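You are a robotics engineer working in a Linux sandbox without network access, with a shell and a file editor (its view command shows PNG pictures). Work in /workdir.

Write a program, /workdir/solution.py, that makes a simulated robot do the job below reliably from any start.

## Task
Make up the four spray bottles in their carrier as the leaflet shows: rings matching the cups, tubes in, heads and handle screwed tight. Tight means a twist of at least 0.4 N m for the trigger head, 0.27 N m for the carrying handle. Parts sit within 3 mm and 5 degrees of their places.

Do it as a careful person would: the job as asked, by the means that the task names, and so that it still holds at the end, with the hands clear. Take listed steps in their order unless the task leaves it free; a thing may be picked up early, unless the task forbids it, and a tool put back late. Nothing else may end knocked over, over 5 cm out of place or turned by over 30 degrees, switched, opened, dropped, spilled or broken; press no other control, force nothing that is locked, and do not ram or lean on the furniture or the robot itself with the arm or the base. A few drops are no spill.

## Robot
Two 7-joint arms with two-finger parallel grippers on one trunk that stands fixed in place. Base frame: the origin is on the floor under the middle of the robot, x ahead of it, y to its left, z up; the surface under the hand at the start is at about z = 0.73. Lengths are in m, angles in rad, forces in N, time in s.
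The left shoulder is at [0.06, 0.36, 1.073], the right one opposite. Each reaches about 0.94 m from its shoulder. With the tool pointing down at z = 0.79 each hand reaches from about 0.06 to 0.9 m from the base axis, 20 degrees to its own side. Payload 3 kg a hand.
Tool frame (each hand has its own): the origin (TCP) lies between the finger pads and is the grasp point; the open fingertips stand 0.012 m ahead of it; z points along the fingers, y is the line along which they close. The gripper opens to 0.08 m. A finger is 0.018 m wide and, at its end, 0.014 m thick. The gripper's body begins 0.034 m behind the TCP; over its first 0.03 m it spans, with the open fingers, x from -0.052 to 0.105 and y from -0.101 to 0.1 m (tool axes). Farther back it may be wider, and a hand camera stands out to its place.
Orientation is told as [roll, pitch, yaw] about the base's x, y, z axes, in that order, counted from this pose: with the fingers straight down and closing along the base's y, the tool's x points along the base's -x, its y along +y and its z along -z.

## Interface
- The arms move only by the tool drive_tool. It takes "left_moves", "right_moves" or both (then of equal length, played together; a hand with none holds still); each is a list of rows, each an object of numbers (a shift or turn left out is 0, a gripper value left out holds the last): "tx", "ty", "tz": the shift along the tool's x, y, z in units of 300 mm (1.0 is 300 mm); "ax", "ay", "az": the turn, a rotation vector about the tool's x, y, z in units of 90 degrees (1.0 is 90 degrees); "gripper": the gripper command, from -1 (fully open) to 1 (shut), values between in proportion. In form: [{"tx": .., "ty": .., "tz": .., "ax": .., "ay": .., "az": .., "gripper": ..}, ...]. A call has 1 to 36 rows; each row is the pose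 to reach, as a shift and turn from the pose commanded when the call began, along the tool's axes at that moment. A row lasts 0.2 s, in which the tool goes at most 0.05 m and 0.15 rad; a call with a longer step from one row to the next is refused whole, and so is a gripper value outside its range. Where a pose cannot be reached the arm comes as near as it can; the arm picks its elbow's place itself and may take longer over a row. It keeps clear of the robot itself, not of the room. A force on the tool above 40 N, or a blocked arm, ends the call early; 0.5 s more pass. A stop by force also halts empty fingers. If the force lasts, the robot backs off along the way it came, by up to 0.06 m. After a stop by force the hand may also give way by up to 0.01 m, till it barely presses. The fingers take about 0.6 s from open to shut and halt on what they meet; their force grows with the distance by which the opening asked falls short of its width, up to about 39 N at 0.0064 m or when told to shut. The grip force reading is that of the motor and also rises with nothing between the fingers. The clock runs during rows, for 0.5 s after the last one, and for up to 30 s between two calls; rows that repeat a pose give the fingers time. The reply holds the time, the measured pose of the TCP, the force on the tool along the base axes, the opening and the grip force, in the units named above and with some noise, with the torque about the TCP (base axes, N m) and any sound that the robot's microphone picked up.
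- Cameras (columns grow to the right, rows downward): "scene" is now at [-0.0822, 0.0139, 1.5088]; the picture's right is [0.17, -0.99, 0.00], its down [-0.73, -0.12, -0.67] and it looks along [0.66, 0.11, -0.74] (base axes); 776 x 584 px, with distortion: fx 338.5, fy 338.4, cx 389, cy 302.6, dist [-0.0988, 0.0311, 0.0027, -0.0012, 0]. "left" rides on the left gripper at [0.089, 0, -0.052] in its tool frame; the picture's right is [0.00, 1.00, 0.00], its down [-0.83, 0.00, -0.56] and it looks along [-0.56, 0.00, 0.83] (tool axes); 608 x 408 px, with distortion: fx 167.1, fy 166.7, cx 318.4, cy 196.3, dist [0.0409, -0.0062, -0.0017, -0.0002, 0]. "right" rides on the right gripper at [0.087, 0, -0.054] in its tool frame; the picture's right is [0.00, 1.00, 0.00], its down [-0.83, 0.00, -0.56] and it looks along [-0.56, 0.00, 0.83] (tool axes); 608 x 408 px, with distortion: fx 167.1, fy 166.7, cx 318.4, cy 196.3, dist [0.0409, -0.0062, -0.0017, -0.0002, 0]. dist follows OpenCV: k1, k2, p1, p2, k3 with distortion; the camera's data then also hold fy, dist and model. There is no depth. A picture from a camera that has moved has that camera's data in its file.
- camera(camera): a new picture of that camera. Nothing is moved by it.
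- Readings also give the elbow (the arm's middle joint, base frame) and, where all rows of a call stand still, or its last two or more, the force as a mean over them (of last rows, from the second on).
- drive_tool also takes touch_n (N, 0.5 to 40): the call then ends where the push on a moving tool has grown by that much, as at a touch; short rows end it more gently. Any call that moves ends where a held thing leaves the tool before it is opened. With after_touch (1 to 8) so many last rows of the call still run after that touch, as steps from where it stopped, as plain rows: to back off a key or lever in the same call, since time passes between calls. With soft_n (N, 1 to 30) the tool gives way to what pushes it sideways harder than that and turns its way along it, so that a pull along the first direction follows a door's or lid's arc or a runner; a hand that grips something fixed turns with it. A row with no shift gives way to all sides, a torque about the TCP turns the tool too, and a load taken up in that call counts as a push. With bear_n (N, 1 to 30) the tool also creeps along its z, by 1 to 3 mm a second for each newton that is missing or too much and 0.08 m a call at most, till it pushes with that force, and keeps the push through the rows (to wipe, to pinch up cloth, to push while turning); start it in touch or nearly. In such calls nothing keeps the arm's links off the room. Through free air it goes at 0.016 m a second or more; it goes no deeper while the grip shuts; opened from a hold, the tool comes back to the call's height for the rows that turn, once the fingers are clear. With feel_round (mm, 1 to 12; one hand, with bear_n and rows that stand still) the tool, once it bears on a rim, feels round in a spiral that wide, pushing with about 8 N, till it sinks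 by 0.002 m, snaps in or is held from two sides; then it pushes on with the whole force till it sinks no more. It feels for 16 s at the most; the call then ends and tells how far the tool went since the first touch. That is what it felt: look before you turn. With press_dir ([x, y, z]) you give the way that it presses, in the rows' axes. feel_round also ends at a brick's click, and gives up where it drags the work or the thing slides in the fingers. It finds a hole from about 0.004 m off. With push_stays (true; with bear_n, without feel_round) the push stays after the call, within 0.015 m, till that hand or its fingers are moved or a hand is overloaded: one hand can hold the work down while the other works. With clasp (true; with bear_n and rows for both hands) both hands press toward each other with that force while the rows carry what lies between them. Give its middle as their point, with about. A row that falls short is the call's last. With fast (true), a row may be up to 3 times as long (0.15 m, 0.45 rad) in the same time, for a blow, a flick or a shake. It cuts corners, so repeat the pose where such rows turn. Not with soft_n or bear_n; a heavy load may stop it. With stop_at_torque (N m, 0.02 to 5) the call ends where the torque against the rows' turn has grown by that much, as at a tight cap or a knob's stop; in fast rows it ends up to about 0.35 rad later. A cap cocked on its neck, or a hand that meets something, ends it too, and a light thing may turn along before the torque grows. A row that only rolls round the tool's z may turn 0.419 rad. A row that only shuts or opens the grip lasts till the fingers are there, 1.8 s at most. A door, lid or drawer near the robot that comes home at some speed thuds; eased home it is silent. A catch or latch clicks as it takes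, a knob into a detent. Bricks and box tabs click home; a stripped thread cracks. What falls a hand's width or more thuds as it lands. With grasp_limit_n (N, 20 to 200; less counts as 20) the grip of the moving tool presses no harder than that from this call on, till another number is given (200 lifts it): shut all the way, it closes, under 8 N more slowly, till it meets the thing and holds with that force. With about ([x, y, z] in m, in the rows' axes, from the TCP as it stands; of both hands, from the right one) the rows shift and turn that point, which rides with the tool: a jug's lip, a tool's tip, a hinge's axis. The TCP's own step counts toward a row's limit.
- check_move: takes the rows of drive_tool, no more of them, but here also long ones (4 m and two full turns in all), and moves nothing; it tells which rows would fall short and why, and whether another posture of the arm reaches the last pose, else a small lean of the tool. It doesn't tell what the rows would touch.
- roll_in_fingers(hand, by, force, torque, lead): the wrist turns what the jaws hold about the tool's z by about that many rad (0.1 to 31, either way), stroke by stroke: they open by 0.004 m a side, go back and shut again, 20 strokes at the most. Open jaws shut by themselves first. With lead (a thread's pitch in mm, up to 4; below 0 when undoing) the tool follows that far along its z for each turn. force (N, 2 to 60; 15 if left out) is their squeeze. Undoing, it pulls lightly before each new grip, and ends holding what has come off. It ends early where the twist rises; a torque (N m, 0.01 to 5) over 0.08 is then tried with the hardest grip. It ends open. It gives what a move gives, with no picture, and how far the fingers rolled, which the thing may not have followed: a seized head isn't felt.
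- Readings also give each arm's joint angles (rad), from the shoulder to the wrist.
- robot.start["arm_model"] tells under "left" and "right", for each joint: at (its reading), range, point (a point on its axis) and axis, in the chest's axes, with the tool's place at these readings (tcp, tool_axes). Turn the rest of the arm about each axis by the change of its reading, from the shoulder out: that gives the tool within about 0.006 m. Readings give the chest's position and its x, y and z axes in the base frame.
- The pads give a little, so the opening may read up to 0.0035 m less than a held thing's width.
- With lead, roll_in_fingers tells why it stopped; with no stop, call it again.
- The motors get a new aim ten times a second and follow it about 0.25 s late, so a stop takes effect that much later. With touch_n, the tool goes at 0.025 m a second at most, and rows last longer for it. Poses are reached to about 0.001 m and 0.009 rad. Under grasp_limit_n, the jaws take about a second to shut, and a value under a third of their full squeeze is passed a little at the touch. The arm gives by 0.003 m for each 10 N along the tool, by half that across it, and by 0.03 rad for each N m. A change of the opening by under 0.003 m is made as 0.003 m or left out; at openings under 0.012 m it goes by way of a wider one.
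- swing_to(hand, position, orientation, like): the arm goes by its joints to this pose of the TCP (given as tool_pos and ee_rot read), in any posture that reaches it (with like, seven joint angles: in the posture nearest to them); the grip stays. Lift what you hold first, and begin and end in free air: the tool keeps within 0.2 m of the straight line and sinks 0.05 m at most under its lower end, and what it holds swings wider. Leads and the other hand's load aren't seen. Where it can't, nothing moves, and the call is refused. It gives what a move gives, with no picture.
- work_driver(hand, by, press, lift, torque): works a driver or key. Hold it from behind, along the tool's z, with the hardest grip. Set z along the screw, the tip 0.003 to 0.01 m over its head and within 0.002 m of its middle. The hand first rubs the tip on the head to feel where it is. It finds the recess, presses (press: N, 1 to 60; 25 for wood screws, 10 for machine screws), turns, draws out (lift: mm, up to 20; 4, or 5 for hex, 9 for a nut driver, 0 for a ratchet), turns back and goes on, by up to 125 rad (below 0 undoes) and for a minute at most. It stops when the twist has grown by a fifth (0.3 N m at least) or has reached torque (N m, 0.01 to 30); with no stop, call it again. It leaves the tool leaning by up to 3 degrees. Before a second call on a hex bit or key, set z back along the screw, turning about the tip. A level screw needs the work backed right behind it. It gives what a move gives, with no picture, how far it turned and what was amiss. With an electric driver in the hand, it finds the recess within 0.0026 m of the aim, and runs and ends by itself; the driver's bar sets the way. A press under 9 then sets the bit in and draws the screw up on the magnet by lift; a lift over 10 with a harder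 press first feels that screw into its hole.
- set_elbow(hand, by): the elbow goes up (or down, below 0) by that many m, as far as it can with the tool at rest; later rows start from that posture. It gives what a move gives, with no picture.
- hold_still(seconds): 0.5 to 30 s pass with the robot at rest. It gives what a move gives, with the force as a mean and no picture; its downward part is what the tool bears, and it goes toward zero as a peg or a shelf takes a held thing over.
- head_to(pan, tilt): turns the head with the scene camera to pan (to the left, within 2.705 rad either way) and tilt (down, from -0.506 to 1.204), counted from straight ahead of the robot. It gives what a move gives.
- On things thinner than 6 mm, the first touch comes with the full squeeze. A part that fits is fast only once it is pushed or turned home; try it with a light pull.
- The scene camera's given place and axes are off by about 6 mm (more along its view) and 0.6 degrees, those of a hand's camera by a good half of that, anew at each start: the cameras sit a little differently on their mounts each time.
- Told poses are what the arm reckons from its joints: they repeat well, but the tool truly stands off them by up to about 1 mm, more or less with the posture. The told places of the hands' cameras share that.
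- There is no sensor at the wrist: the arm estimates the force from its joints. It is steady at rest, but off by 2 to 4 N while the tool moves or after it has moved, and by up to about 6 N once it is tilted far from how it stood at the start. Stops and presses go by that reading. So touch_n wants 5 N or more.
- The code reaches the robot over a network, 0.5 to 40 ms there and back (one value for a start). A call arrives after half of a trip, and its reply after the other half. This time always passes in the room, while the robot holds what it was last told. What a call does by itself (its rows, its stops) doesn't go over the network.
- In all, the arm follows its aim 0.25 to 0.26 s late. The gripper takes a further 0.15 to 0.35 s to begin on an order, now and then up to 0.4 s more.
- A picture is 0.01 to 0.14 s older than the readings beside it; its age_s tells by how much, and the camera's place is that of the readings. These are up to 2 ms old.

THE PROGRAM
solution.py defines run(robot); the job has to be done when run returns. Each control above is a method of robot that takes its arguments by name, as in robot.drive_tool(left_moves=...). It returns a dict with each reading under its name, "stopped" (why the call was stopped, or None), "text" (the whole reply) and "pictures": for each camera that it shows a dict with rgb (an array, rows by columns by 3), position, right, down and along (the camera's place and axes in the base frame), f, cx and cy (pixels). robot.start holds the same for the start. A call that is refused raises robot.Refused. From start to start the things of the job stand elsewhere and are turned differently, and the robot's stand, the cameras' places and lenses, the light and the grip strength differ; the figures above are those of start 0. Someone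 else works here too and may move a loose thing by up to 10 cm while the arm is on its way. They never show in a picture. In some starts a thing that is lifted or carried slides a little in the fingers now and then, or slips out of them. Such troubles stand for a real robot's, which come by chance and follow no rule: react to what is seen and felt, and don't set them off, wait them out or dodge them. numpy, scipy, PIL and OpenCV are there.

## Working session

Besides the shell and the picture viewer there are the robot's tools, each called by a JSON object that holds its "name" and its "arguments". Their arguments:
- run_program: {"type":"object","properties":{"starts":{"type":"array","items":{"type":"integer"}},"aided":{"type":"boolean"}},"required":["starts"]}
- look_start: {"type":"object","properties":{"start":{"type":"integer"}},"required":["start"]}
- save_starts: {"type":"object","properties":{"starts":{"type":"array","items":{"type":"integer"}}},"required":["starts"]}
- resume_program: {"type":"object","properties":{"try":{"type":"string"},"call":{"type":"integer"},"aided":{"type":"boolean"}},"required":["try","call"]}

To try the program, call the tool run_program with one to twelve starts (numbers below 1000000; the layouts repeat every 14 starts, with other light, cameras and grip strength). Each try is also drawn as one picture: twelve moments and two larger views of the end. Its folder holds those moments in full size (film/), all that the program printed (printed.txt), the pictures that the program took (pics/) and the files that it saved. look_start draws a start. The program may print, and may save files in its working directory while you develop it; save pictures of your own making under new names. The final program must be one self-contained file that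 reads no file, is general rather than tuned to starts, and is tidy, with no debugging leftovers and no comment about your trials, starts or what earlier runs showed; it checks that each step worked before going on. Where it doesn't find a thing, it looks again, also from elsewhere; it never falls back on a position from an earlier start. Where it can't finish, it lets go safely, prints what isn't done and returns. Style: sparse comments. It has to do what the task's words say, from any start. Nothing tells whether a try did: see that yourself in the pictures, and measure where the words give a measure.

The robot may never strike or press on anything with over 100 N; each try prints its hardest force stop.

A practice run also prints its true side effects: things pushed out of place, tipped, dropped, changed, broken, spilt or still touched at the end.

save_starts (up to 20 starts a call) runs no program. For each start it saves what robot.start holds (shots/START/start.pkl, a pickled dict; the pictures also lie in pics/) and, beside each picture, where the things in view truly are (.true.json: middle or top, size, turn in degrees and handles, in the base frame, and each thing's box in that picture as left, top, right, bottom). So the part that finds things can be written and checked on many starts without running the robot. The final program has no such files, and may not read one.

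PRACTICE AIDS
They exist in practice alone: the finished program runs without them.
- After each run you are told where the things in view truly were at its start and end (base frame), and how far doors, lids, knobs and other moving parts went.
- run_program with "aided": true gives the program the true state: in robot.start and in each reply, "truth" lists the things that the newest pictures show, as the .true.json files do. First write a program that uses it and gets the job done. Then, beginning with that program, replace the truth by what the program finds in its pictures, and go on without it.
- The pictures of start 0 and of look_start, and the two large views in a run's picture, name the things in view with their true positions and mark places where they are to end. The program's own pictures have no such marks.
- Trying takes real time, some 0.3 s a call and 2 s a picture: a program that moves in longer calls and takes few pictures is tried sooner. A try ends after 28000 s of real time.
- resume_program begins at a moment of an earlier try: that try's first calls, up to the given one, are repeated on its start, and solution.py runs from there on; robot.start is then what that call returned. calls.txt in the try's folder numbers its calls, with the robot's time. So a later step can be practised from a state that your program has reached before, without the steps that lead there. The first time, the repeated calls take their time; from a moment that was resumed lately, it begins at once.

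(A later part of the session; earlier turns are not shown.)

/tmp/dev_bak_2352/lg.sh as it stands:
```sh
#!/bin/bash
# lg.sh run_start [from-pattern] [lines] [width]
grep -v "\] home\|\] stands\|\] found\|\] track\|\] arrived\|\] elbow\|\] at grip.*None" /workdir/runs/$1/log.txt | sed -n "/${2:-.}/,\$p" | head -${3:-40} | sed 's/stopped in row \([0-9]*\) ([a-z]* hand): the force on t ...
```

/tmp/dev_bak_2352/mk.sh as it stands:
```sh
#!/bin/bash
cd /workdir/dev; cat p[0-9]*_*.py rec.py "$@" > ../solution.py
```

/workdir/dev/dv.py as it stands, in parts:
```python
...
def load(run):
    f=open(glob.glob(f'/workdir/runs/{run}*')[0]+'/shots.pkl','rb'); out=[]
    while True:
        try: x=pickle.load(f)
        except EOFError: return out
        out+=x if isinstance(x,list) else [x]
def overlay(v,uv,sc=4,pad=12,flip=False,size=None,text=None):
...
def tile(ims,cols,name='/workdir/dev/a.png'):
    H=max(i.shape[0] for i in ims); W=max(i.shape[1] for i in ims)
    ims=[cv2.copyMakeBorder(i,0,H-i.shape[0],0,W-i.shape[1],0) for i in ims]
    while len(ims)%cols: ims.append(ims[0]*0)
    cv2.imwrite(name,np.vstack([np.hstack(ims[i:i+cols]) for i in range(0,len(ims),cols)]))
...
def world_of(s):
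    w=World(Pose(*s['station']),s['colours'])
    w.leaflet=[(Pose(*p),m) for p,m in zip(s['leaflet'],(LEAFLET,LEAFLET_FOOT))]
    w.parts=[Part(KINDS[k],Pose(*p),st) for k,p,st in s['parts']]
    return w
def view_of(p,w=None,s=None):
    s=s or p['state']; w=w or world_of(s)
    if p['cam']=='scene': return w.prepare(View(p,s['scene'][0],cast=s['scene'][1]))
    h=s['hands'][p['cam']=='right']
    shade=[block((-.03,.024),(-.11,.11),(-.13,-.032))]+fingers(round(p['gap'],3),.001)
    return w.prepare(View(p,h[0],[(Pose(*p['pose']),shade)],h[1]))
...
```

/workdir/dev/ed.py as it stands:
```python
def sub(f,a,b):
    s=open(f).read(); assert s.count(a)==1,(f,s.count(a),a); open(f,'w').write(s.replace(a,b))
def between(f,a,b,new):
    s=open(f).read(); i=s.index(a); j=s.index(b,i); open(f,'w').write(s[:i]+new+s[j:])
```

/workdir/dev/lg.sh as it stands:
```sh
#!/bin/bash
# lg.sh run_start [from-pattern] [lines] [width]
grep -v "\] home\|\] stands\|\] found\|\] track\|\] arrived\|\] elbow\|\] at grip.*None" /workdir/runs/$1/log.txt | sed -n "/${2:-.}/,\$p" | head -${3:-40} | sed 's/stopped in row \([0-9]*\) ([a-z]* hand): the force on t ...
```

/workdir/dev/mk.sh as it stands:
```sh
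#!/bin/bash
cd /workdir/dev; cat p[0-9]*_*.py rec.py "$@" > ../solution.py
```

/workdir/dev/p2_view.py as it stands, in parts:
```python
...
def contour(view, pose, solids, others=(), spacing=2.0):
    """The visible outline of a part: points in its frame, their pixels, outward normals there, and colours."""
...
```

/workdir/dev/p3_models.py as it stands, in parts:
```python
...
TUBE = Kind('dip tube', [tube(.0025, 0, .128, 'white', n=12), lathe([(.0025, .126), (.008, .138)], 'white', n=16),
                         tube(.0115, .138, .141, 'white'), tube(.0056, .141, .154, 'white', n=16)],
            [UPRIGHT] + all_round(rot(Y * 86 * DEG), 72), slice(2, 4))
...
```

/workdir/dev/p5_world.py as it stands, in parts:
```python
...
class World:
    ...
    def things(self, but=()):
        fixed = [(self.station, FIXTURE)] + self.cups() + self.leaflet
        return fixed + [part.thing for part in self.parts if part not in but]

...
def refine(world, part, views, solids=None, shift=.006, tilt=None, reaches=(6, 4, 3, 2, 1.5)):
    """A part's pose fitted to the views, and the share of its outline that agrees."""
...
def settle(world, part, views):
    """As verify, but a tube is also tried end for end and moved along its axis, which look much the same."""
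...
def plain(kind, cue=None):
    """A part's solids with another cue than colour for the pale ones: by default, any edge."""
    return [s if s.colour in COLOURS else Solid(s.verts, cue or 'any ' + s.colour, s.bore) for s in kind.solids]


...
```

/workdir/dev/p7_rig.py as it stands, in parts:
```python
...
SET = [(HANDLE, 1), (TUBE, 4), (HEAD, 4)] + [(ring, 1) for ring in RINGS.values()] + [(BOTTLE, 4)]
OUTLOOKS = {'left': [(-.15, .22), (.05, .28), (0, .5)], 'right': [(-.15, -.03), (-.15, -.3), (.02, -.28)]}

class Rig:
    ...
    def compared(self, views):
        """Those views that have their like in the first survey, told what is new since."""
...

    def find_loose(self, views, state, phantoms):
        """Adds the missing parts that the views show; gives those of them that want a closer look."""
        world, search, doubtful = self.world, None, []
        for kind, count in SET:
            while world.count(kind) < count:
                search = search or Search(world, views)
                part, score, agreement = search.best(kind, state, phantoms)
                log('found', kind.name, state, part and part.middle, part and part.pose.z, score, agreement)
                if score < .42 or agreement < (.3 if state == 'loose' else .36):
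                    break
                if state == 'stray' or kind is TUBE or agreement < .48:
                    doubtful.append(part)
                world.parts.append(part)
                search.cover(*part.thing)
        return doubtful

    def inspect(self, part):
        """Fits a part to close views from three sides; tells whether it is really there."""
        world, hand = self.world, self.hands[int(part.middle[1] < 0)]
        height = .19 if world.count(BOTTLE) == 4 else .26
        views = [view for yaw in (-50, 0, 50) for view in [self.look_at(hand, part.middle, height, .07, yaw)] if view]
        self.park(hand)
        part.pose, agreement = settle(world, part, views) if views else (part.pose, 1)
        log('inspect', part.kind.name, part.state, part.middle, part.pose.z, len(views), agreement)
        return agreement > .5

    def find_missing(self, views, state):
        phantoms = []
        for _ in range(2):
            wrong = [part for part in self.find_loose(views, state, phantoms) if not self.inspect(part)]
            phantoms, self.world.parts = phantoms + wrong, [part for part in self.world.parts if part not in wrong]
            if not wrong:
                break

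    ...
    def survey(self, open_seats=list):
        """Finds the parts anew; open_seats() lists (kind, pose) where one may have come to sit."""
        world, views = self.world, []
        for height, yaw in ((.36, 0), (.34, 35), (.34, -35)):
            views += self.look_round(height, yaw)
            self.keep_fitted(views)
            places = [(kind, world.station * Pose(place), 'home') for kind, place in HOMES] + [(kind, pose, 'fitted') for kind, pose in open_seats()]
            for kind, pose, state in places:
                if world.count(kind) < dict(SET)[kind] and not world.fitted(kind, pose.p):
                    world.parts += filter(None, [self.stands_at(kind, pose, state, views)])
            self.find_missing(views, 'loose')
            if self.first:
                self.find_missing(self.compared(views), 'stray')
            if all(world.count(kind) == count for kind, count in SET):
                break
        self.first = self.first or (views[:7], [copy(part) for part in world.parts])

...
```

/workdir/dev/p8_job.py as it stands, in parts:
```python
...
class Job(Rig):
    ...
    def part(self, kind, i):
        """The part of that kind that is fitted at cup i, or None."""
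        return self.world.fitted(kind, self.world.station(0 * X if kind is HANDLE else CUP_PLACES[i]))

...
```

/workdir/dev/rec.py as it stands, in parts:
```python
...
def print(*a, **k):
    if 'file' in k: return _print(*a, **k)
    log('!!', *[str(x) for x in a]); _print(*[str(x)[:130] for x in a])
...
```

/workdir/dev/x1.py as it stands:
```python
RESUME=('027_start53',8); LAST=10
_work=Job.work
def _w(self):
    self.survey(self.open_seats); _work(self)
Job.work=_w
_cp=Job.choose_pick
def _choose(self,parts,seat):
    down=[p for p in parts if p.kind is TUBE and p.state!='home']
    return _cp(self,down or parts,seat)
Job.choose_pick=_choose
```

```bash
cd /workdir/dev; grep -v "route\|arrived\|stands" ../runs/028_start53/log.txt | cut -c1-170 | head -40
```

```text
[223 p22 t342] found dip tube loose [0.7945 0.0769 0.7382] [ 0.0482 -0.9987  0.0146] 0.6005 0.3322
[223 p22 t342] found trigger head loose [ 0.6651 -0.2369  0.7545] [ 0.9719  0.1972 -0.1287] 0.6737 0.789
[223 p22 t342] found trigger head loose [ 0.4645 -0.3744  0.7549] [ 0.5591 -0.8153 -0.1508] 0.6663 0.7455
[223 p22 t342] found trigger head loose [ 0.4574 -0.2512  0.7552] [-0.3609 -0.9271 -0.101 ] 0.6431 0.7709
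[223 p22 t342] found trigger head loose [ 0.6265 -0.4206  0.7553] [-0.9903 -0.0238 -0.1368] 0.6341 0.7224
[234 p25 t365] inspect dip tube loose [0.7928 0.0775 0.7387] [ 0.0085 -0.9959  0.0895] 3 0.5632
[234 p25 t365] === step 8 fit dip tube 0 cpu 14 wall 335
[234 p25 t365] !! fit: dip tube at the blue cup: no hand can take one
[257 p32 t410] found dip tube loose [0.7934 0.0747 0.7383] [ 0.0408 -0.9989  0.0216] 0.6464 0.3344
[257 p32 t410] found trigger head loose [ 0.4643 -0.3748  0.7538] [ 0.5509 -0.8243 -0.1305] 0.6741 0.7727
[257 p32 t410] found trigger head loose [ 0.4574 -0.2511  0.7543] [-0.3586 -0.9272 -0.1082] 0.6411 0.7351
[257 p32 t410] found trigger head loose [ 0.6651 -0.2367  0.7544] [ 0.9733  0.1977 -0.1163] 0.6293 0.7129
[257 p32 t410] found trigger head loose [ 0.6268 -0.421   0.7546] [-0.9908 -0.028  -0.1321] 0.6285 0.694
[268 p35 t432] inspect dip tube loose [0.7929 0.064  0.7391] [ 0.0214 -0.9984  0.0515] 3 0.5978
[268 p35 t432] === step 9 fit dip tube 0 cpu 53 wall 424
[268 p35 t432] !! fit: dip tube at the blue cup: no hand can take one
[291 p42 t478] found dip tube loose [0.794  0.0767 0.7382] [ 0.0365 -0.9989  0.0286] 0.6459 0.339
[291 p42 t478] found trigger head loose [ 0.4641 -0.3744  0.7551] [ 0.5582 -0.8165 -0.1474] 0.6782 0.8328
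[291 p42 t478] found trigger head loose [ 0.457  -0.251   0.7553] [-0.3599 -0.9254 -0.1185] 0.652 0.8123
[291 p42 t478] found trigger head loose [ 0.6647 -0.2368  0.7546] [ 0.9725  0.1979 -0.1229] 0.6559 0.7981
[291 p42 t478] found trigger head loose [ 0.626  -0.4205  0.7555] [-0.9902 -0.0208 -0.1379] 0.6397 0.7544
[302 p45 t500] inspect dip tube loose [0.7931 0.0637 0.7386] [ 0.0185 -0.9983  0.0546] 3 0.5952
[302 p45 t500] === step 10 fit dip tube 0 cpu 91 wall 516
[302 p45 t500] end cpu 91 wall 516
```

```bash
cd /workdir/dev; cat > m4.py <<'E'
from dv import *
def crown(w,part,views):
    return [round(refine(w,part,views,s[1:],.001,.01,(3,2,1.5))[1],2) for s in (TUBE.solids,plain(TUBE))]
for run,i in (('027_start52',62),('027_start52',64),('027_start53',53),('027_start53',61),('027_start53',63),('027_start43',129),('027_start48',85),('028',24),('028',34)):
    sh=load(run); p=sh[i]; w=world_of(p['state']); v=view_of(p,w); part=[q for q in w.parts if q.kind is TUBE and q.state in('loose','stray')][0]
    views=[v]+([view_of(q,w,p['state']) for q in sh[i-(2 if run=='028' else 7):i]] if i not in (64,63) else [])
    part.pose,a=settle(w,part,views)
    print(run,i,part.state,part.middle,round(a,2),crown(w,part,views),crown(w,part,views[:1]))
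ims=[overlay(v,contour(v,part.pose,TUBE.solids,w.things([part]))[1],size=400,pad=22) for v in views]; tile(ims,3)
E
python3 m4.py
```

```text
027_start52 62 stray [ 0.663  -0.1524  0.7536] 0.69 [0.35, 0.72] [0.35, 0.87]
027_start52 64 loose [0.4783 0.2713 0.746 ] 0.88 [0.38, 0.75] [0.38, 0.75]
027_start53 53 stray [ 0.7354 -0.1966  0.7483] 0.66 [0.17, 0.59] [0.0, 0.7]
027_start53 61 stray [ 0.7353 -0.1966  0.7486] 0.69 [0.12, 0.72] [0.0, 0.71]
027_start53 63 loose [0.5056 0.2632 0.7499] 0.78 [0.0, 0.32] [0.0, 0.32]
027_start43 129 loose [0.5042 0.0949 0.7501] 0.65 [0.46, 0.71] [0.3, 0.82]
027_start48 85 loose [0.4519 0.0923 0.7513] 0.84 [0.45, 0.78] [0.0, 0.84]
028 24 loose [0.7928 0.0775 0.7387] 0.56 [0.29, 0.4] [0.25, 0.41]
028 34 loose [0.7929 0.064  0.7391] 0.6 [0.2, 0.51] [0.34, 0.6]
```

View /workdir/dev/a.png

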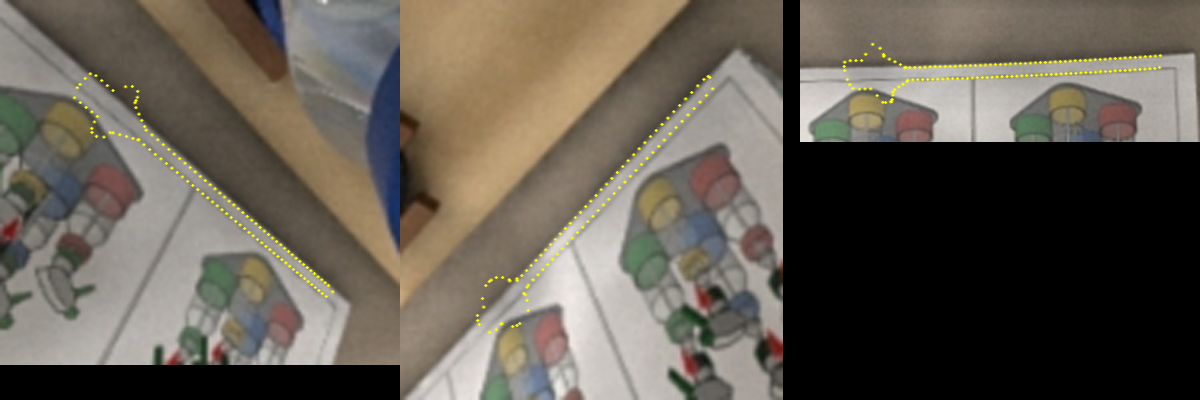

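```bash
cd /workdir/dev; cat > e3.py <<'E'
from ed import *
f='p7_rig.py'
sub(f,"def find_loose(self, views, state, phantoms):","def find_loose(self, views, state, least, phantoms):")
sub(f,"""                if score < .42 or agreement < (.3 if state == 'loose' else .36):
                    break
                if state == 'stray' or kind is TUBE or agreement < .48:
""","""                if score < .42 or agreement < least + .13 * (kind is TUBE):
                    break
                if state == 'stray' or kind is TUBE or agreement < SURE:
""")
sub(f,"""    def find_missing(self, views, state):
""","""    def find_missing(self, views, state, least):
""")
sub(f,"self.find_loose(views, state, phantoms) if","self.find_loose(views, state, least, phantoms) if")
sub(f,"""            self.find_missing(views, 'loose')
            if self.first:
                self.find_missing(self.compared(views), 'stray')
""","""            self.find_missing(views, 'loose', SURE)
            if self.first:
                self.find_missing(self.compared(views), 'stray', .38)
            self.find_missing(views, 'loose', .3)
""")
sub(f,"OUTLOOKS = {","SURE = .48\nOUTLOOKS = {")
E
python3 e3.py; ./mk.sh x1.py
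```

```text
(no output)
```

{"name": "resume_program", "arguments": {"try": "027_start53", "call": 211, "aided": true}}

```text
start 53: the program ran to its end; ended at 531 s after 131 calls; force stops 0; side effects: none; picture: runs/029_start53/film.png
truly, at the start (base frame, m): clear bottle middle [0.508, 0.155, 0.816], turned -76.0 degrees; red neck ring middle [0.637, 0.255, 0.747], turned -110.0 degrees; dip tube middle [0.731, -0.243, 0.818], turned -90.0 degrees; clear bottle middle [0.506, 0.49, 0.757], turned -176.0 degrees; blue neck ring middle [0.429, -0.134, 0.747], turned 104.0 degrees; dip tube middle [0.73, -0.297, 0.818], turned -90.0 degrees; clear bottle middle [0.686, 0.137, 0.816], turned 57.0 degrees; yellow neck ring middle [0.494, 0.239, 0.747], turned 92.0 degrees; dip tube middle [0.729, -0.351, 0.818], turned -90.0 degrees; clear bottle middle [0.71, 0.245, 0.816], turned -90.0 degrees; green neck ring middle [0.415, 0.214, 0.745], turned 87.0 degrees; dip tube middle [0.73, -0.408, 0.818], turned -90.0 degrees; trigger head middle [0.626, -0.42, 0.756], turned -88.0 degrees; trigger head middle [0.457, -0.252, 0.754], turned -21.0 degrees; trigger head middle [0.664, -0.237, 0.754], turned 101.0 degrees; trigger head middle [0.464, -0.375, 0.754], turned 35.0 degrees
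truly, at the end (base frame, m): clear bottle middle [0.692, 0.007, 0.822], turned -71.0 degrees; red neck ring middle [0.588, 0.009, 0.874], turned 175.0 degrees; dip tube middle [0.693, 0.007, 0.836], turned -96.0 degrees; clear bottle middle [0.588, 0.008, 0.822], turned 145.0 degrees; blue neck ring middle [0.691, 0.008, 0.874], turned 148.0 degrees; dip tube middle [0.692, -0.098, 0.836], turned -74.0 degrees; clear bottle middle [0.693, -0.097, 0.822], turned 43.0 degrees; yellow neck ring middle [0.589, -0.097, 0.874], turned 49.0 degrees; dip tube middle [0.729, -0.351, 0.818], turned -90.0 degrees; clear bottle middle [0.589, -0.097, 0.822], turned 136.0 degrees; green neck ring middle [0.693, -0.096, 0.874], turned -60.0 degrees; dip tube middle [0.73, -0.407, 0.818], turned -90.0 degrees; trigger head middle [0.626, -0.42, 0.755], turned -88.0 degrees; trigger head middle [0.457, -0.252, 0.754], turned -21.0 degrees; trigger head middle [0.664, -0.237, 0.754], turned 101.0 degrees; trigger head middle [0.464, -0.375, 0.754], turned 35.0 degrees
```

```bash
cd /workdir/dev; grep -v "route\|arrived\|stands\|found trig" ../runs/029_start53/log.txt | cut -c1-170 | head -50
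```

```text
[223 p22 t342] found dip tube loose [0.7937 0.0756 0.7382] [ 0.0362 -0.999   0.0262] 0.6347 0.3345
[223 p22 t342] found dip tube stray [ 0.7353 -0.1985  0.7469] [ 0.6908 -0.7205 -0.0608] 0.788 0.7532
[234 p25 t372] inspect dip tube stray [ 0.7356 -0.1957  0.7467] [ 0.6806 -0.7286 -0.0776] 3 0.8621
[234 p25 t372] === step 8 fit dip tube 0 cpu 22 wall 71
[234 p25 t372] shift dip tube [0.4147 0.2765 0.7435]
[237 p26 t384] confirm dip tube [ 0.7354 -0.1956  0.7456] [-0.0003  0.0001 -0.0011] [ 0.1433  0.1684 -0.0631] 0.8969
[237 p26 t384] room -0.0007 [ 0.133  0.705  0.168  1.773 -0.463  0.586 -1.686] [ 0.27    0.8396  0.0002  1.7024 -0.303   0.4901 -1.7837]
[240 p26 t389] at grip dip tube [0.     0.0002 0.0003] None
[241 p26 t390] gap 0.0037 0.004
[246 p27 t399] hold dip tube [ 0.0004 -0.0002  0.0005] [-0.1919  0.0039  0.1566] 0.771
[263 p30 t423] inspect dip tube loose [0.4904 0.2759 0.7502] [0.9981 0.0037 0.0612] 3 0.9699
[263 p30 t423] shift dip tube [0.4173 0.2964 0.7435]
[267 p31 t435] confirm dip tube [0.4911 0.2765 0.7495] [ 0.0007  0.0007 -0.0007] [-0.0045  0.7106 -0.179 ] 0.9611
[267 p31 t435] room -0.0004 [ 0.147  0.361  0.     2.347  0.194  0.44  -0.03 ] [ 0.174   0.5241 -0.0003  2.3034  0.2752  0.3192 -0.0899]
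[269 p31 t438] at grip dip tube [0.0004 0.0004 0.0004] None
[270 p31 t440] gap 0.0093 0.01
[274 p32 t442] hold dip tube [0.0001 0.0007 0.0003] [ 0.0362 -0.1647  0.046 ] 0.9034
[289 p35 t461] inspect dip tube loose [0.4895 0.2775 0.7504] [ 0.9665 -0.2504  0.0566] 3 0.9657
[289 p35 t461] pick dip tube left [0.4895 0.2775 0.7504] -70 0.01 1.0251 1.0
[292 p36 t467] confirm dip tube [0.4909 0.2777 0.7494] [ 0.0014  0.0003 -0.001 ] [-0.1231 -0.4647  0.0187] 0.9684
[292 p36 t467] room 0.0004 [ 0.262  0.508 -0.07   2.035  0.054  0.894 -0.103] [ 0.1965  0.5987  0.0001  2.0777  0.0189  0.7592 -0.079 ]
[294 p36 t471] at grip dip tube [ 0.     -0.0003  0.0001] None
[295 p36 t472] gap 0.0099 0.01
[300 p37 t481] hold dip tube [-0.0007 -0.002   0.0006] [ 0.1429  0.0453 -0.5899] 0.8531
[300 p37 t481] marks [0. 0. 0.] 0.0
[306 p37 t494] insert 0.0009 [ 0.0011 -0.0003  0.0009] [ 1.7 -0.7  2.5] stopped in row 4 (left hand): the force on the tool changed by as much as was asked; the commanded
[309 p38 t497] confirm dip tube [0.6917 0.007  0.8362] [-0.001   0.0008  0.0004] [-0.0125  0.0295 -0.3375] 0.3864
[309 p38 t497] === step 9 fit dip tube 1 cpu 40 wall 209
[309 p38 t497] pick dip tube right [ 0.729  -0.2975  0.819 ] 0 0.01 0.0213 1.0
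[315 p39 t506] confirm dip tube [ 0.7298 -0.2963  0.819 ] [ 0.0009  0.0012 -0.    ] [ 0.1147  0.1665 -0.6345] 0.5893
[315 p39 t506] room 0.0166 [ 0.087  0.496  0.009  1.67  -0.01   0.984 -0.681] [ 0.0933  0.5746 -0.0001  1.7111 -0.0003  0.8606 -0.6882]
[317 p39 t509] at grip dip tube [0.0004 0.0001 0.0002] None
[318 p39 t510] gap 0.0097 0.01
[322 p40 t515] hold dip tube [-0.0023 -0.0012  0.0031] [ 0.4988 -0.0098 -0.0141] 0.8908
[322 p40 t515] marks [0.0017 0.001  0.0001] 0.8033
[326 p40 t527] insert -0.0017 [-0.0005  0.0002 -0.0017] [-0.7 -0.1  1.2] stopped in row 6 (right hand): the force on the tool changed by as much as was asked; the command
[329 p41 t531] confirm dip tube [ 0.6927 -0.0967  0.836 ] [-0.0007 -0.001  -0.    ] [ 0.0439 -0.0407 -0.4762] 0.8684
[329 p41 t531] === step 10 fit dip tube 2 cpu 41 wall 243
[329 p41 t531] end cpu 41 wall 243
```

```bash
cd /workdir/dev; python3 - <<'E'
from ed import *
sub('p7_rig.py',"        return agreement > .5\n","        return agreement > .5 + .13 * (part.kind is TUBE)\n")
E
./mk.sh x0.py; rm -f ../runs/0{0,1}*/shots.pkl ../runs/02[0-3]*/shots.pkl; timeout 300 python3 sim.py 6 | tail -3
```

```text
L6 t1547 cpu74 worst(np.float64(0.0072), 'right', 'screw_handle handle 0') {'fit': 556, 'run_down': 286, 'tighten': 268, 'aim_nozzle': 139, 'screw_handle': 226}
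```

{"name": "run_program", "arguments": {"starts": [101,103,105,107], "aided": false}}

```text
start 101: the program ran to its end; ended at 1707 s after 932 calls; force stops 0; side effects: none; picture: runs/030_start101/film.png
truly, at the start (base frame, m): clear bottle middle [0.523, 0.058, 0.816], turned -59.0 degrees; red neck ring middle [0.737, 0.156, 0.747], turned -134.0 degrees; dip tube middle [0.831, -0.243, 0.818], turned -90.0 degrees; clear bottle middle [0.763, 0.281, 0.816], turned 81.0 degrees; blue neck ring middle [0.512, 0.237, 0.744], turned 27.0 degrees; dip tube middle [0.83, -0.297, 0.818], turned -90.0 degrees; clear bottle middle [0.824, 0.1, 0.816], turned -123.0 degrees; yellow neck ring middle [0.666, 0.357, 0.747], turned -58.0 degrees; dip tube middle [0.83, -0.352, 0.818], turned -90.0 degrees; clear bottle middle [0.906, 0.245, 0.805], turned 5.0 degrees; green neck ring middle [0.663, 0.282, 0.747], turned 43.0 degrees; dip tube middle [0.83, -0.408, 0.818], turned -90.0 degrees; trigger head middle [0.552, -0.095, 0.754], turned -93.0 degrees; trigger head middle [0.662, -0.45, 0.754], turned -117.0 degrees; trigger head middle [0.538, -0.425, 0.754], turned 0.0 degrees; trigger head middle [0.753, -0.333, 0.754], turned 34.0 degrees
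truly, at the end (base frame, m): clear bottle middle [0.793, -0.099, 0.822], turned -144.0 degrees; red neck ring middle [0.687, 0.008, 0.874], turned -173.0 degrees; dip tube middle [0.793, 0.005, 0.836], turned 176.0 degrees; clear bottle middle [0.687, -0.097, 0.822], turned -29.0 degrees; blue neck ring middle [0.793, 0.005, 0.874], turned 132.0 degrees; dip tube middle [0.794, -0.098, 0.836], turned -162.0 degrees; clear bottle middle [0.793, 0.006, 0.822], turned 166.0 degrees; yellow neck ring middle [0.687, -0.096, 0.874], turned -156.0 degrees; dip tube middle [0.687, 0.008, 0.836], turned 169.0 degrees; clear bottle middle [0.687, 0.007, 0.822], turned 135.0 degrees; green neck ring middle [0.793, -0.098, 0.874], turned -176.0 degrees; dip tube middle [0.687, -0.096, 0.836], turned -69.0 degrees; trigger head middle [0.793, 0.021, 0.915], turned -90.0 degrees; trigger head middle [0.687, 0.023, 0.915], turned -91.0 degrees; trigger head middle [0.793, -0.114, 0.915], turned 89.0 degrees; trigger head middle [0.687, -0.112, 0.915], turned 89.0 degrees
aiming a nozzle: the left hand was stopped: stopped in row 21 (left hand): the held thing left the tool; the commanded pose is now the measured one
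done

start 103: the program ran to its end; ended at 1530 s after 816 calls; force stops 0; side effects: none; picture: runs/030_start103/film.png
truly, at the start (base frame, m): clear bottle middle [0.537, 0.378, 0.816], turned 75.0 degrees; red neck ring middle [0.638, 0.396, 0.747], turned -21.0 degrees; dip tube middle [0.781, -0.193, 0.818], turned -90.0 degrees; clear bottle middle [0.67, 0.259, 0.816], turned 94.0 degrees; blue neck ring middle [0.651, 0.175, 0.747], turned 77.0 degrees; dip tube middle [0.78, -0.247, 0.818], turned -90.0 degrees; clear bottle middle [0.73, 0.174, 0.816], turned -82.0 degrees; yellow neck ring middle [0.532, 0.464, 0.736], turned 97.0 degrees; dip tube middle [0.78, -0.302, 0.818], turned -90.0 degrees; clear bottle middle [0.843, 0.303, 0.805], turned 120.0 degrees; green neck ring middle [0.531, 0.188, 0.747], turned -176.0 degrees; dip tube middle [0.78, -0.358, 0.818], turned -90.0 degrees; trigger head middle [0.603, -0.283, 0.754], turned 31.0 degrees; trigger head middle [0.529, -0.015, 0.754], turned -87.0 degrees; trigger head middle [0.634, -0.383, 0.754], turned -79.0 degrees; trigger head middle [0.464, -0.266, 0.749], turned 123.0 degrees
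truly, at the end (base frame, m): clear bottle middle [0.636, -0.046, 0.822], turned 72.0 degrees; red neck ring middle [0.638, 0.057, 0.874], turned -160.0 degrees; dip tube middle [0.744, 0.06, 0.836], turned -164.0 degrees; clear bottle middle [0.744, 0.059, 0.822], turned 19.0 degrees; blue neck ring middle [0.743, 0.059, 0.874], turned 3.0 degrees; clear bottle middle [0.638, 0.057, 0.822], turned 164.0 degrees; yellow neck ring middle [0.636, -0.045, 0.874], turned 118.0 degrees; dip tube middle [0.638, 0.057, 0.836], turned -174.0 degrees; clear bottle middle [0.744, -0.048, 0.822], turned 24.0 degrees; green neck ring middle [0.743, -0.048, 0.874], turned -153.0 degrees; dip tube middle [0.636, -0.045, 0.836], turned -39.0 degrees; trigger head middle [0.744, -0.063, 0.915], turned 91.0 degrees; trigger head middle [0.744, 0.074, 0.915], turned -90.0 degrees; trigger head middle [0.636, -0.061, 0.915], turned 89.0 degrees; trigger head middle [0.638, 0.072, 0.915], turned -91.0 degrees; carrying handle middle [0.69, 0.005, 0.884], turned -61.0 degrees
fit: yellow ring at the yellow cup: the yellow ring lies otherwise than it seemed
done

start 105: the program ran to its end; ended at 2109 s after 1210 calls; force stops 0; side effects: none; picture: runs/030_start105/film.png
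truly, at the start (base frame, m): clear bottle middle [0.364, 0.361, 0.816], turned 170.0 degrees; red neck ring middle [0.33, 0.17, 0.747], turned 108.0 degrees; dip tube middle [0.631, -0.143, 0.818], turned -90.0 degrees; clear bottle middle [0.489, 0.23, 0.816], turned -41.0 degrees; blue neck ring middle [0.484, 0.421, 0.747], turned -44.0 degrees; dip tube middle [0.631, -0.197, 0.818], turned -90.0 degrees; clear bottle middle [0.61, 0.24, 0.816], turned -90.0 degrees; yellow neck ring middle [0.414, 0.5, 0.743], turned -97.0 degrees; dip tube middle [0.631, -0.253, 0.818], turned -90.0 degrees; clear bottle middle [0.774, 0.374, 0.757], turned 87.0 degrees; green neck ring middle [0.406, 0.075, 0.747], turned -91.0 degrees; dip tube middle [0.63, -0.307, 0.818], turned -90.0 degrees; trigger head middle [0.333, -0.002, 0.753], turned -83.0 degrees; trigger head middle [0.348, -0.111, 0.754], turned 49.0 degrees; trigger head middle [0.479, -0.142, 0.754], turned -20.0 degrees; trigger head middle [0.501, -0.4, 0.748], turned -176.0 degrees
truly, at the end (base frame, m): clear bottle middle [0.487, 0.005, 0.822], turned -92.0 degrees; red neck ring middle [0.486, 0.108, 0.874], turned 8.0 degrees; dip tube middle [0.487, 0.004, 0.836], turned 69.0 degrees; clear bottle middle [0.59, 0.108, 0.822], turned -45.0 degrees; blue neck ring middle [0.59, 0.108, 0.874], turned 93.0 degrees; dip tube middle [0.589, 0.107, 0.836], turned -123.0 degrees; clear bottle middle [0.593, 0.004, 0.822], turned 146.0 degrees; yellow neck ring middle [0.487, 0.004, 0.874], turned -120.0 degrees; dip tube middle [0.592, 0.004, 0.836], turned -158.0 degrees; clear bottle middle [0.485, 0.108, 0.822], turned -36.0 degrees; green neck ring middle [0.593, 0.004, 0.874], turned 68.0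 degrees; dip tube middle [0.486, 0.108, 0.836], turned -160.0 degrees; trigger head middle [0.487, -0.011, 0.915], turned 90.0 degrees; trigger head middle [0.59, 0.123, 0.915], turned -90.0 degrees; trigger head middle [0.486, 0.123, 0.915], turned -91.0 degrees; trigger head middle [0.592, -0.012, 0.915], turned 90.0 degrees
fit: bottle at the green cup: the bottle slipped out of the fingers
fit: bottle at the blue cup: the bottle does not go into its place
fit: blue ring at the blue cup: the blue ring slipped out of the fingers
fit: trigger head at the yellow cup: the trigger head slipped out of the fingers
fit: handle: the handle slipped out of the fingers
done

start 107: the program ran to its end; ended at 1568 s after 845 calls; force stops 0; side effects: none; picture: runs/030_start107/film.png
truly, at the start (base frame, m): clear bottle middle [0.539, 0.312, 0.816], turned -78.0 degrees; red neck ring middle [0.552, 0.053, 0.747], turned 102.0 degrees; dip tube middle [0.681, -0.293, 0.818], turned -90.0 degrees; clear bottle middle [0.413, 0.136, 0.816], turned 113.0 degrees; blue neck ring middle [0.431, -0.01, 0.747], turned -112.0 degrees; dip tube middle [0.68, -0.347, 0.818], turned -90.0 degrees; clear bottle middle [0.681, 0.364, 0.805], turned -116.0 degrees; yellow neck ring middle [0.361, 0.295, 0.744], turned 25.0 degrees; dip tube middle [0.679, -0.402, 0.818], turned -90.0 degrees; clear bottle middle [0.684, 0.198, 0.816], turned 134.0 degrees; green neck ring middle [0.392, -0.087, 0.747], turned -21.0 degrees; dip tube middle [0.68, -0.458, 0.818], turned -90.0 degrees; trigger head middle [0.581, -0.248, 0.754], turned 11.0 degrees; trigger head middle [0.55, -0.345, 0.757], turned -167.0 degrees; trigger head middle [0.406, -0.495,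 0.754], turned 116.0 degrees; trigger head middle [0.435, -0.299, 0.757], turned 127.0 degrees
truly, at the end (base frame, m): clear bottle middle [0.643, -0.044, 0.822], turned -131.0 degrees; red neck ring middle [0.537, -0.042, 0.874], turned -4.0 degrees; dip tube middle [0.642, -0.147, 0.836], turned -174.0 degrees; clear bottle middle [0.642, -0.147, 0.822], turned -16.0 degrees; blue neck ring middle [0.643, -0.044, 0.874], turned -117.0 degrees; dip tube middle [0.642, -0.045, 0.836], turned -116.0 degrees; clear bottle middle [0.537, -0.043, 0.822], turned 166.0 degrees; yellow neck ring middle [0.539, -0.146, 0.874], turned -155.0 degrees; dip tube middle [0.537, -0.042, 0.836], turned -155.0 degrees; clear bottle middle [0.538, -0.146, 0.822], turned 52.0 degrees; green neck ring middle [0.643, -0.146, 0.874], turned -105.0 degrees; dip tube middle [0.538, -0.146, 0.836], turned -103.0 degrees; trigger head middle [0.642, -0.163, 0.915], turned 90.0 degrees; trigger head middle [0.538, -0.161, 0.915], turned 90.0 degrees; trigger head middle [0.537, -0.028, 0.915], turned -91.0 degrees; trigger head middle [0.643, -0.029, 0.915], turned -90.0 degrees
done
```

```bash
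cd /workdir/dev; for s in 101 103 105 107; do echo "== $s"; grep "\] handle" ../runs/030_start$s/log.txt | tail -2 | cut -c1-170; grep "\] twist" ../runs/030_start$s/log.txt | awk '{v[NR]=$6; c[NR]=$1} END{for(i=1;i<=NR;i++) printf "%.2f ", v[i]; print ""}'; tail -1 ../runs/030_start$s/log.txt; done; ls ../runs/030_start101 ../runs/030_start101/film
```

```text
== 101
[926 p96 t1700] handle -115.8411 [ 0.7412 -0.0449  0.9837] [-0.5 -1.6  1.9] 0.24 0.76 0.0213 None
[928 p96 t1702] handle -117.8411 [ 0.741  -0.0448  0.9836] [-1.2 -1.4  3. ] 0.24 1.0 0.0219 None
0.39 0.94 0.85 0.22 0.49 0.58 0.83 0.90 -0.05 0.33 0.69 -0.15 0.69 0.79 0.82 -0.16 0.75 0.67 0.80 -0.10 0.52 0.83 0.84 
[932 p96 t1707] end cpu 87 wall 2692
== 103
[809 p93 t1520] handle -164.3754 [0.6903 0.006  0.984 ] [-3.6 -3.   3.6] 0.13 0.7 0.0209 None
[811 p93 t1522] handle -166.3753 [0.6902 0.006  0.9839] [-0.6 -2.8  3.8] 0.13 1.08 0.0214 None
0.06 0.41 0.34 0.23 0.87 0.93 -0.10 0.80 0.97 0.06 0.51 0.60 0.72 0.68 0.79 -0.30 0.43 0.76 0.95 -0.23 0.45 0.53 0.61 0.82 0.90 
[816 p93 t1530] end cpu 77 wall 2447
== 105
[1202 p143 t2097] handle -174.9195 [0.5396 0.0553 0.9841] [-2.2  0.   5.6] 0.04 0.66 0.0216 None
[1204 p143 t2099] handle -176.9195 [0.5397 0.0554 0.984 ] [-2.3 -0.1  6.1] 0.04 0.64 0.0221 None
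-0.23 0.29 0.21 0.59 0.49 -0.02 0.62 0.87 0.94 -0.14 0.35 -0.19 0.56 0.65 0.69 0.83 0.94 -0.02 0.54 0.54 0.91 1.00 0.06 0.48 0.67 0.80 -0.09 0.40 0.34 0.01 0.58 0.47 0.74 0.87 
[1210 p143 t2109] end cpu 162 wall 3103
== 107
[839 p93 t1561] handle -175.2051 [ 0.5904 -0.0955  0.9848] [-0.6  1.3  4.7] 0.09 0.68 0.0211 None
[841 p93 t1562] handle -177.2051 [ 0.5905 -0.0954  0.9847] [-0.7  2.1  6.1] 0.09 0.89 0.0214 None
-0.04 0.64 0.57 0.83 0.83 0.27 0.67 0.63 0.34 0.93 0.66 0.01 0.66 0.82 0.85 -0.04 0.67 0.77 0.73 -0.34 0.62 0.64 0.68 0.92 0.81 -0.01 0.37 0.52 0.52 0.59 -0.10 0.73 0.90 
[845 p93 t1568] end cpu 77 wall 2462
../runs/030_start101:
calls.txt
film
film.png
log.txt
pics
printed.txt
shots.pkl
solution.py
states.pkl

../runs/030_start101/film:
00_0s.png
01_46s.png
02_97s.png
03_152s.png
04_239s.png
05_371s.png
06_609s.png
07_751s.png
08_930s.png
09_1161s.png
10_1427s.png
11_1707s.png
```

View /workdir/runs/030_start105/film.png

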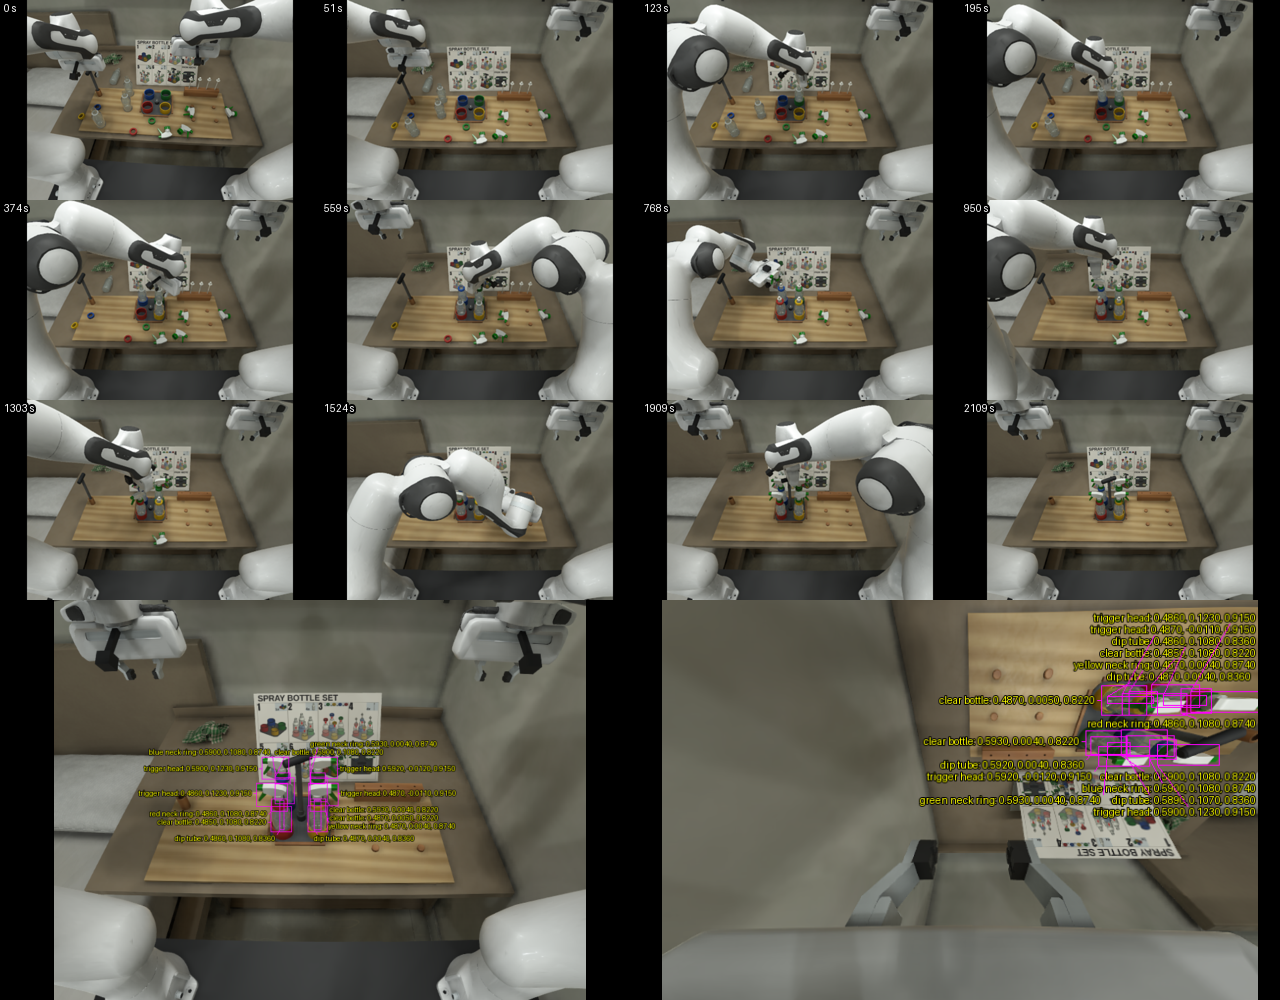

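```bash
cd /workdir/dev; for s in 105 101 107; do grep "\] handle" ../runs/030_start$s/log.txt | tail -12 | sed 's/  */ /g' | cut -c1-120; echo; done; ./lg.sh 030_start105 "step 2 " 75 150 | grep -v route | sed -n 1,62p
```

```text
[1115 p137 t1910] handle -180.0 [0.5396 0.055 0.9892] [ 0.1 -0.2 5.2] -0.08 0.07 0.0211 None
[1128 p138 t1940] handle -180.0 [0.5393 0.0553 0.9888] [0.3 1.3 4.9] 0.01 0.01 0.0211 None
[1141 p139 t1969] handle -180.0 [0.5396 0.0543 0.9877] [-1.4 1.4 5.8] -0.08 -0.01 0.0211 None
[1155 p140 t2002] handle -180.0 [0.5391 0.055 0.9871] [1.5 1. 5. ] -0.16 0.16 0.0211 None
[1168 p141 t2032] handle -180.0 [0.5396 0.0552 0.9867] [-1.8 1. 5.3] -0.13 0.11 0.0211 None
[1181 p142 t2061] handle -180.0 [0.5393 0.0551 0.9857] [-0.3 0.4 5.5] -0.01 -0.08 0.0211 None
[1194 p143 t2090] handle -165.4129 [0.5394 0.0551 0.9844] [-0.9 1.4 2.4] 0.04 -0.52 0.0209 stop
[1196 p143 t2092] handle -167.4129 [0.5392 0.0551 0.9844] [0.5 0.7 5.8] 0.04 0.18 0.0209 None
[1198 p143 t2093] handle -169.4129 [0.5394 0.0552 0.9844] [-1.5 0.2 6.3] 0.04 0.3 0.0209 None
[1200 p143 t2096] handle -172.9195 [0.5392 0.0554 0.9842] [-1.6 1.3 1.8] 0.04 0.04 0.0214 stop
[1202 p143 t2097] handle -174.9195 [0.5396 0.0553 0.9841] [-2.2 0. 5.6] 0.04 0.66 0.0216 None
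[1204 p143 t2099] handle -176.9195 [0.5397 0.0554 0.984 ] [-2.3 -0.1 6.1] 0.04 0.64 0.0221 None

[840 p90 t1508] handle -56.243 [ 0.7398 -0.0452 0.9882] [-2.2 -1.2 3.4] -0.09 0.17 0.0207 None
[842 p90 t1509] handle -58.243 [ 0.7398 -0.0452 0.9882] [-1.3 -1.4 2.8] -0.09 0.13 0.0207 None
[844 p90 t1520] handle -180.0 [ 0.7402 -0.044 0.9877] [-2.5 -0.1 4.5] -0.09 0.17 0.0207 None
[858 p91 t1551] handle -180.0 [ 0.7404 -0.0452 0.9867] [ 0.3 -1. 2.6] 0.23 -0.16 0.0207 None
[871 p92 t1580] handle -180.0 [ 0.7403 -0.0444 0.9866] [-2. -2.3 3.6] 0.18 0.01 0.0207 None
[884 p93 t1612] handle -180.0 [ 0.74 -0.0455 0.9859] [-0.5 -1. 1.6] 0.11 -0.04 0.0207 None
[897 p94 t1642] handle -180.0 [ 0.7402 -0.045 0.9857] [-0.7 0.8 3. ] 0.21 -0.11 0.0207 None
[910 p95 t1670] handle -180.0 [ 0.7395 -0.0452 0.9849] [1. 0.8 3. ] 0.25 -0.37 0.0207 None
[922 p96 t1696] handle -111.8413 [ 0.7412 -0.0451 0.9838] [-0.9 -0.9 -0.8] 0.24 -0.32 0.0207 stop
[924 p96 t1698] handle -113.8412 [ 0.741 -0.045 0.9838] [ 1.9 -0.6 1. ] 0.24 0.46 0.0207 None
[926 p96 t1700] handle -115.8411 [ 0.7412 -0.0449 0.9837] [-0.5 -1.6 1.9] 0.24 0.76 0.0213 None
[928 p96 t1702] handle -117.8411 [ 0.741 -0.0448 0.9836] [-1.2 -1.4 3. ] 0.24 1.0 0.0219 None

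[743 p86 t1349] handle -190.0 [ 0.5904 -0.0943 0.9892] [1.9 4.6 2.6] 0.2 -0.21 0.0208 None
[756 p87 t1379] handle -180.0 [ 0.5902 -0.0952 0.9884] [2.3 3.9 2.7] 0.2 -0.14 0.0208 None
[769 p88 t1408] handle -180.0 [ 0.5901 -0.0955 0.9876] [2.1 1.9 3. ] 0.27 -0.23 0.0208 None
[782 p89 t1437] handle -180.0 [ 0.5899 -0.0953 0.9872] [ 2.7 -0.7 5.4] 0.13 -0.13 0.0208 None
[796 p90 t1470] handle -180.0 [ 0.59 -0.095 0.9865] [0.7 2.2 3.3] 0.0 0.18 0.0208 None
[809 p91 t1498] handle -180.0 [ 0.5904 -0.0953 0.986 ] [-1.2 1.1 3.2] 0.18 -0.16 0.0208 None
[823 p92 t1528] handle -180.0 [ 0.5901 -0.0953 0.9853] [1.8 3.6 6. ] 0.12 -0.04 0.0208 None
[837 p93 t1559] handle -173.2051 [ 0.5903 -0.0956 0.9848] [0.2 0.9 0.6] 0.09 -0.07 0.0208 stop
[839 p93 t1561] handle -175.2051 [ 0.5904 -0.0955 0.9848] [-0.6 1.3 4.7] 0.09 0.68 0.0211 None
[841 p93 t1562] handle -177.2051 [ 0.5905 -0.0954 0.9847] [-0.7 2.1 6.1] 0.09 0.89 0.0214 None

p38 t318] === step 2 fit bottle 0 cpu 39 wall 529
p38 t318] pick bottle left [.4873 .2301 .8163] 0 .0235 .0261 1.0
p39 t330] confirm bottle [.4874 .23 .8167] [ . -.0001 .0004] [ .0244 -.0307 -1.114 ] .7974
p39 t330] room .018
p39 t335] gap .0229 .0235
p40 t338] hold bottle [ .0015 -.0003 -.0004] [-.0308 .5758 -.1586] .8068
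p40 t338] marks [-.0011 -.0007 .0003] .6948
p40 t347] insert .0003 [.0001 .0001 .0003] [-.6 -.1 .9] touch 18
p41 t350] confirm bottle [.5907 .1078 .8225] [ .0003 . -. ] [ .0681 .0565 -.2879] .8333
p41 t350] === step 3 fit bottle 3 cpu 40 wall 569
p41 t350] pick bottle left [.3629 .3614 .8171] 15 .0235 .7318 1.0
p42 t353] confirm bottle [.3627 .3616 .8172] [-.0003 .0002 .0001] [ .1025 -.2219 1.28 ] .7935
p42 t353] room .0154
p42 t358] gap .0232 .0235
p43 t363] hold bottle [ .0014 -.0008 -.001 ] [.1227 .4934 .4397] .8794
p43 t363] marks [-.0007 -.0001 .0002] .604
p43 t370] insert .002 [-.0005 .0007 .002 ] [-1.5 .8 .1] touch 17
p44 t374] confirm bottle [.4847 .003 .8226] [ .0004 -.0008 .0001] [.0513 .0144 .6053] .8366
p44 t374] === step 4 fit bottle 2 cpu 41 wall 598
p44 t374] pick bottle left [.7768 .3748 .7559] 90 .0235 .5833 1.0
p45 t381] confirm bottle [.7713 .3741 .7567] [-.0055 -.0007 .0008] [-.185 -.5535 -.3275] .6516
p46 t382] confirm bottle [.7721 .3741 .757 ] [.0008 . .0003] [-.2052 -.2811 .0187] .6284
p46 t382] room .0123
p46 t387] gap .0227 .0235
p47 t401] hold bottle [ .0003 .001 -.0045] [-.0266 -1.5395 -.1022] .7193
p47 t401] marks [. . .] .0
p47 t408] insert -.0022 [ .0001 -.0001 -.0022] [-2.3 .3 -3.8] touch 19
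p48 t411] confirm bottle [.4858 .1082 .8219] [-.0004 -.0005 -.0006] [.2081 .0224 .1832] .8056
p48 t411] === step 5 fit blue ring 0 cpu 43 wall 640
p48 t411] pick blue ring left [.4826 .4216 .7487] 0 .0405 1.0712 1.0
p49 t420] confirm blue ring [.4833 .4214 .7486] [ .0007 -.0002 -. ] [ .1522 -.4835 -.6325] .945
p49 t420] room .0015
p49 t425] gap .04 .0405
p49 t431] SLIP blue ring [.5851 .1217 .9552] .0112 stopped in row 23 (left hand): the held thing left the tool; the commanded pose is now the measured
p49 t431] !! fit: blue ring at the blue cup: the blue ring slipped out of the fingers
p56 t454] === step 6 fit blue ring 0 cpu 53 wall 694
p56 t454] pick blue ring left [.5625 .2015 .7483] 0 .0405 .8403 1.0
p57 t466] confirm blue ring [.5621 .2014 .7484] [-.0003 -.0001 .0001] [-1.0549 -.854 .5819] .8909
p57 t466] room .0011
p57 t471] gap .0403 .0405
p58 t476] hold blue ring [-.002 -.0004 .0005] [ .0975 -2.4778 .0425] .9231
p58 t476] marks [-. -.0006 .0001] .9452
p58 t482] insert .0287 [ .0011 -.0011 .0287] [-.6 .3 -.6] touch 7
p59 t485] hold blue ring [-.0001 -.0002 -.0002] [ .0716 -4.1094 .0301] .963
p59 t485] marks [-.0001 -.0004 .0001] .8889
p60 t487] hold blue ring [ .0001 -. .0002] [ .0425 .0348 -.0553] .9815
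p60 t487] marks [ .0003 -.0006 .0001] .9014
p60 t492] insert .0292 [ .0003 -.0003 .0292] [-3. . 1.] touch 7
p60 t497] insert .029 [.0009 .0002 .029 ] [-.1 1.8 1.3] touch 7
p60 t502] insert .0291 [.0005 .0004 .0291] [-.7 -.5 -.5] touch 7
p60 t508] insert .0289 [ .0008 -.0006 .0289] [-.7 .2 . ] touch 7
p60 t513] insert .0292 [ .0006 -.0006 .0292] [-1.2 -.3 1.1] touch 7
p60 t517] insert .0293 [-.0002 -.0001 .0293] [-1.6 .4 .3] touch 7
p60 t524] insert -.0001 [-.0004 -.0004 -.0001] [-.8 -.4 -.3] touch 17
p61 t528] confirm blue ring [.5902 .1077 .8742] [-.0012 .0023 .0002] [-.9561 -.5298 .7623] .8667
```

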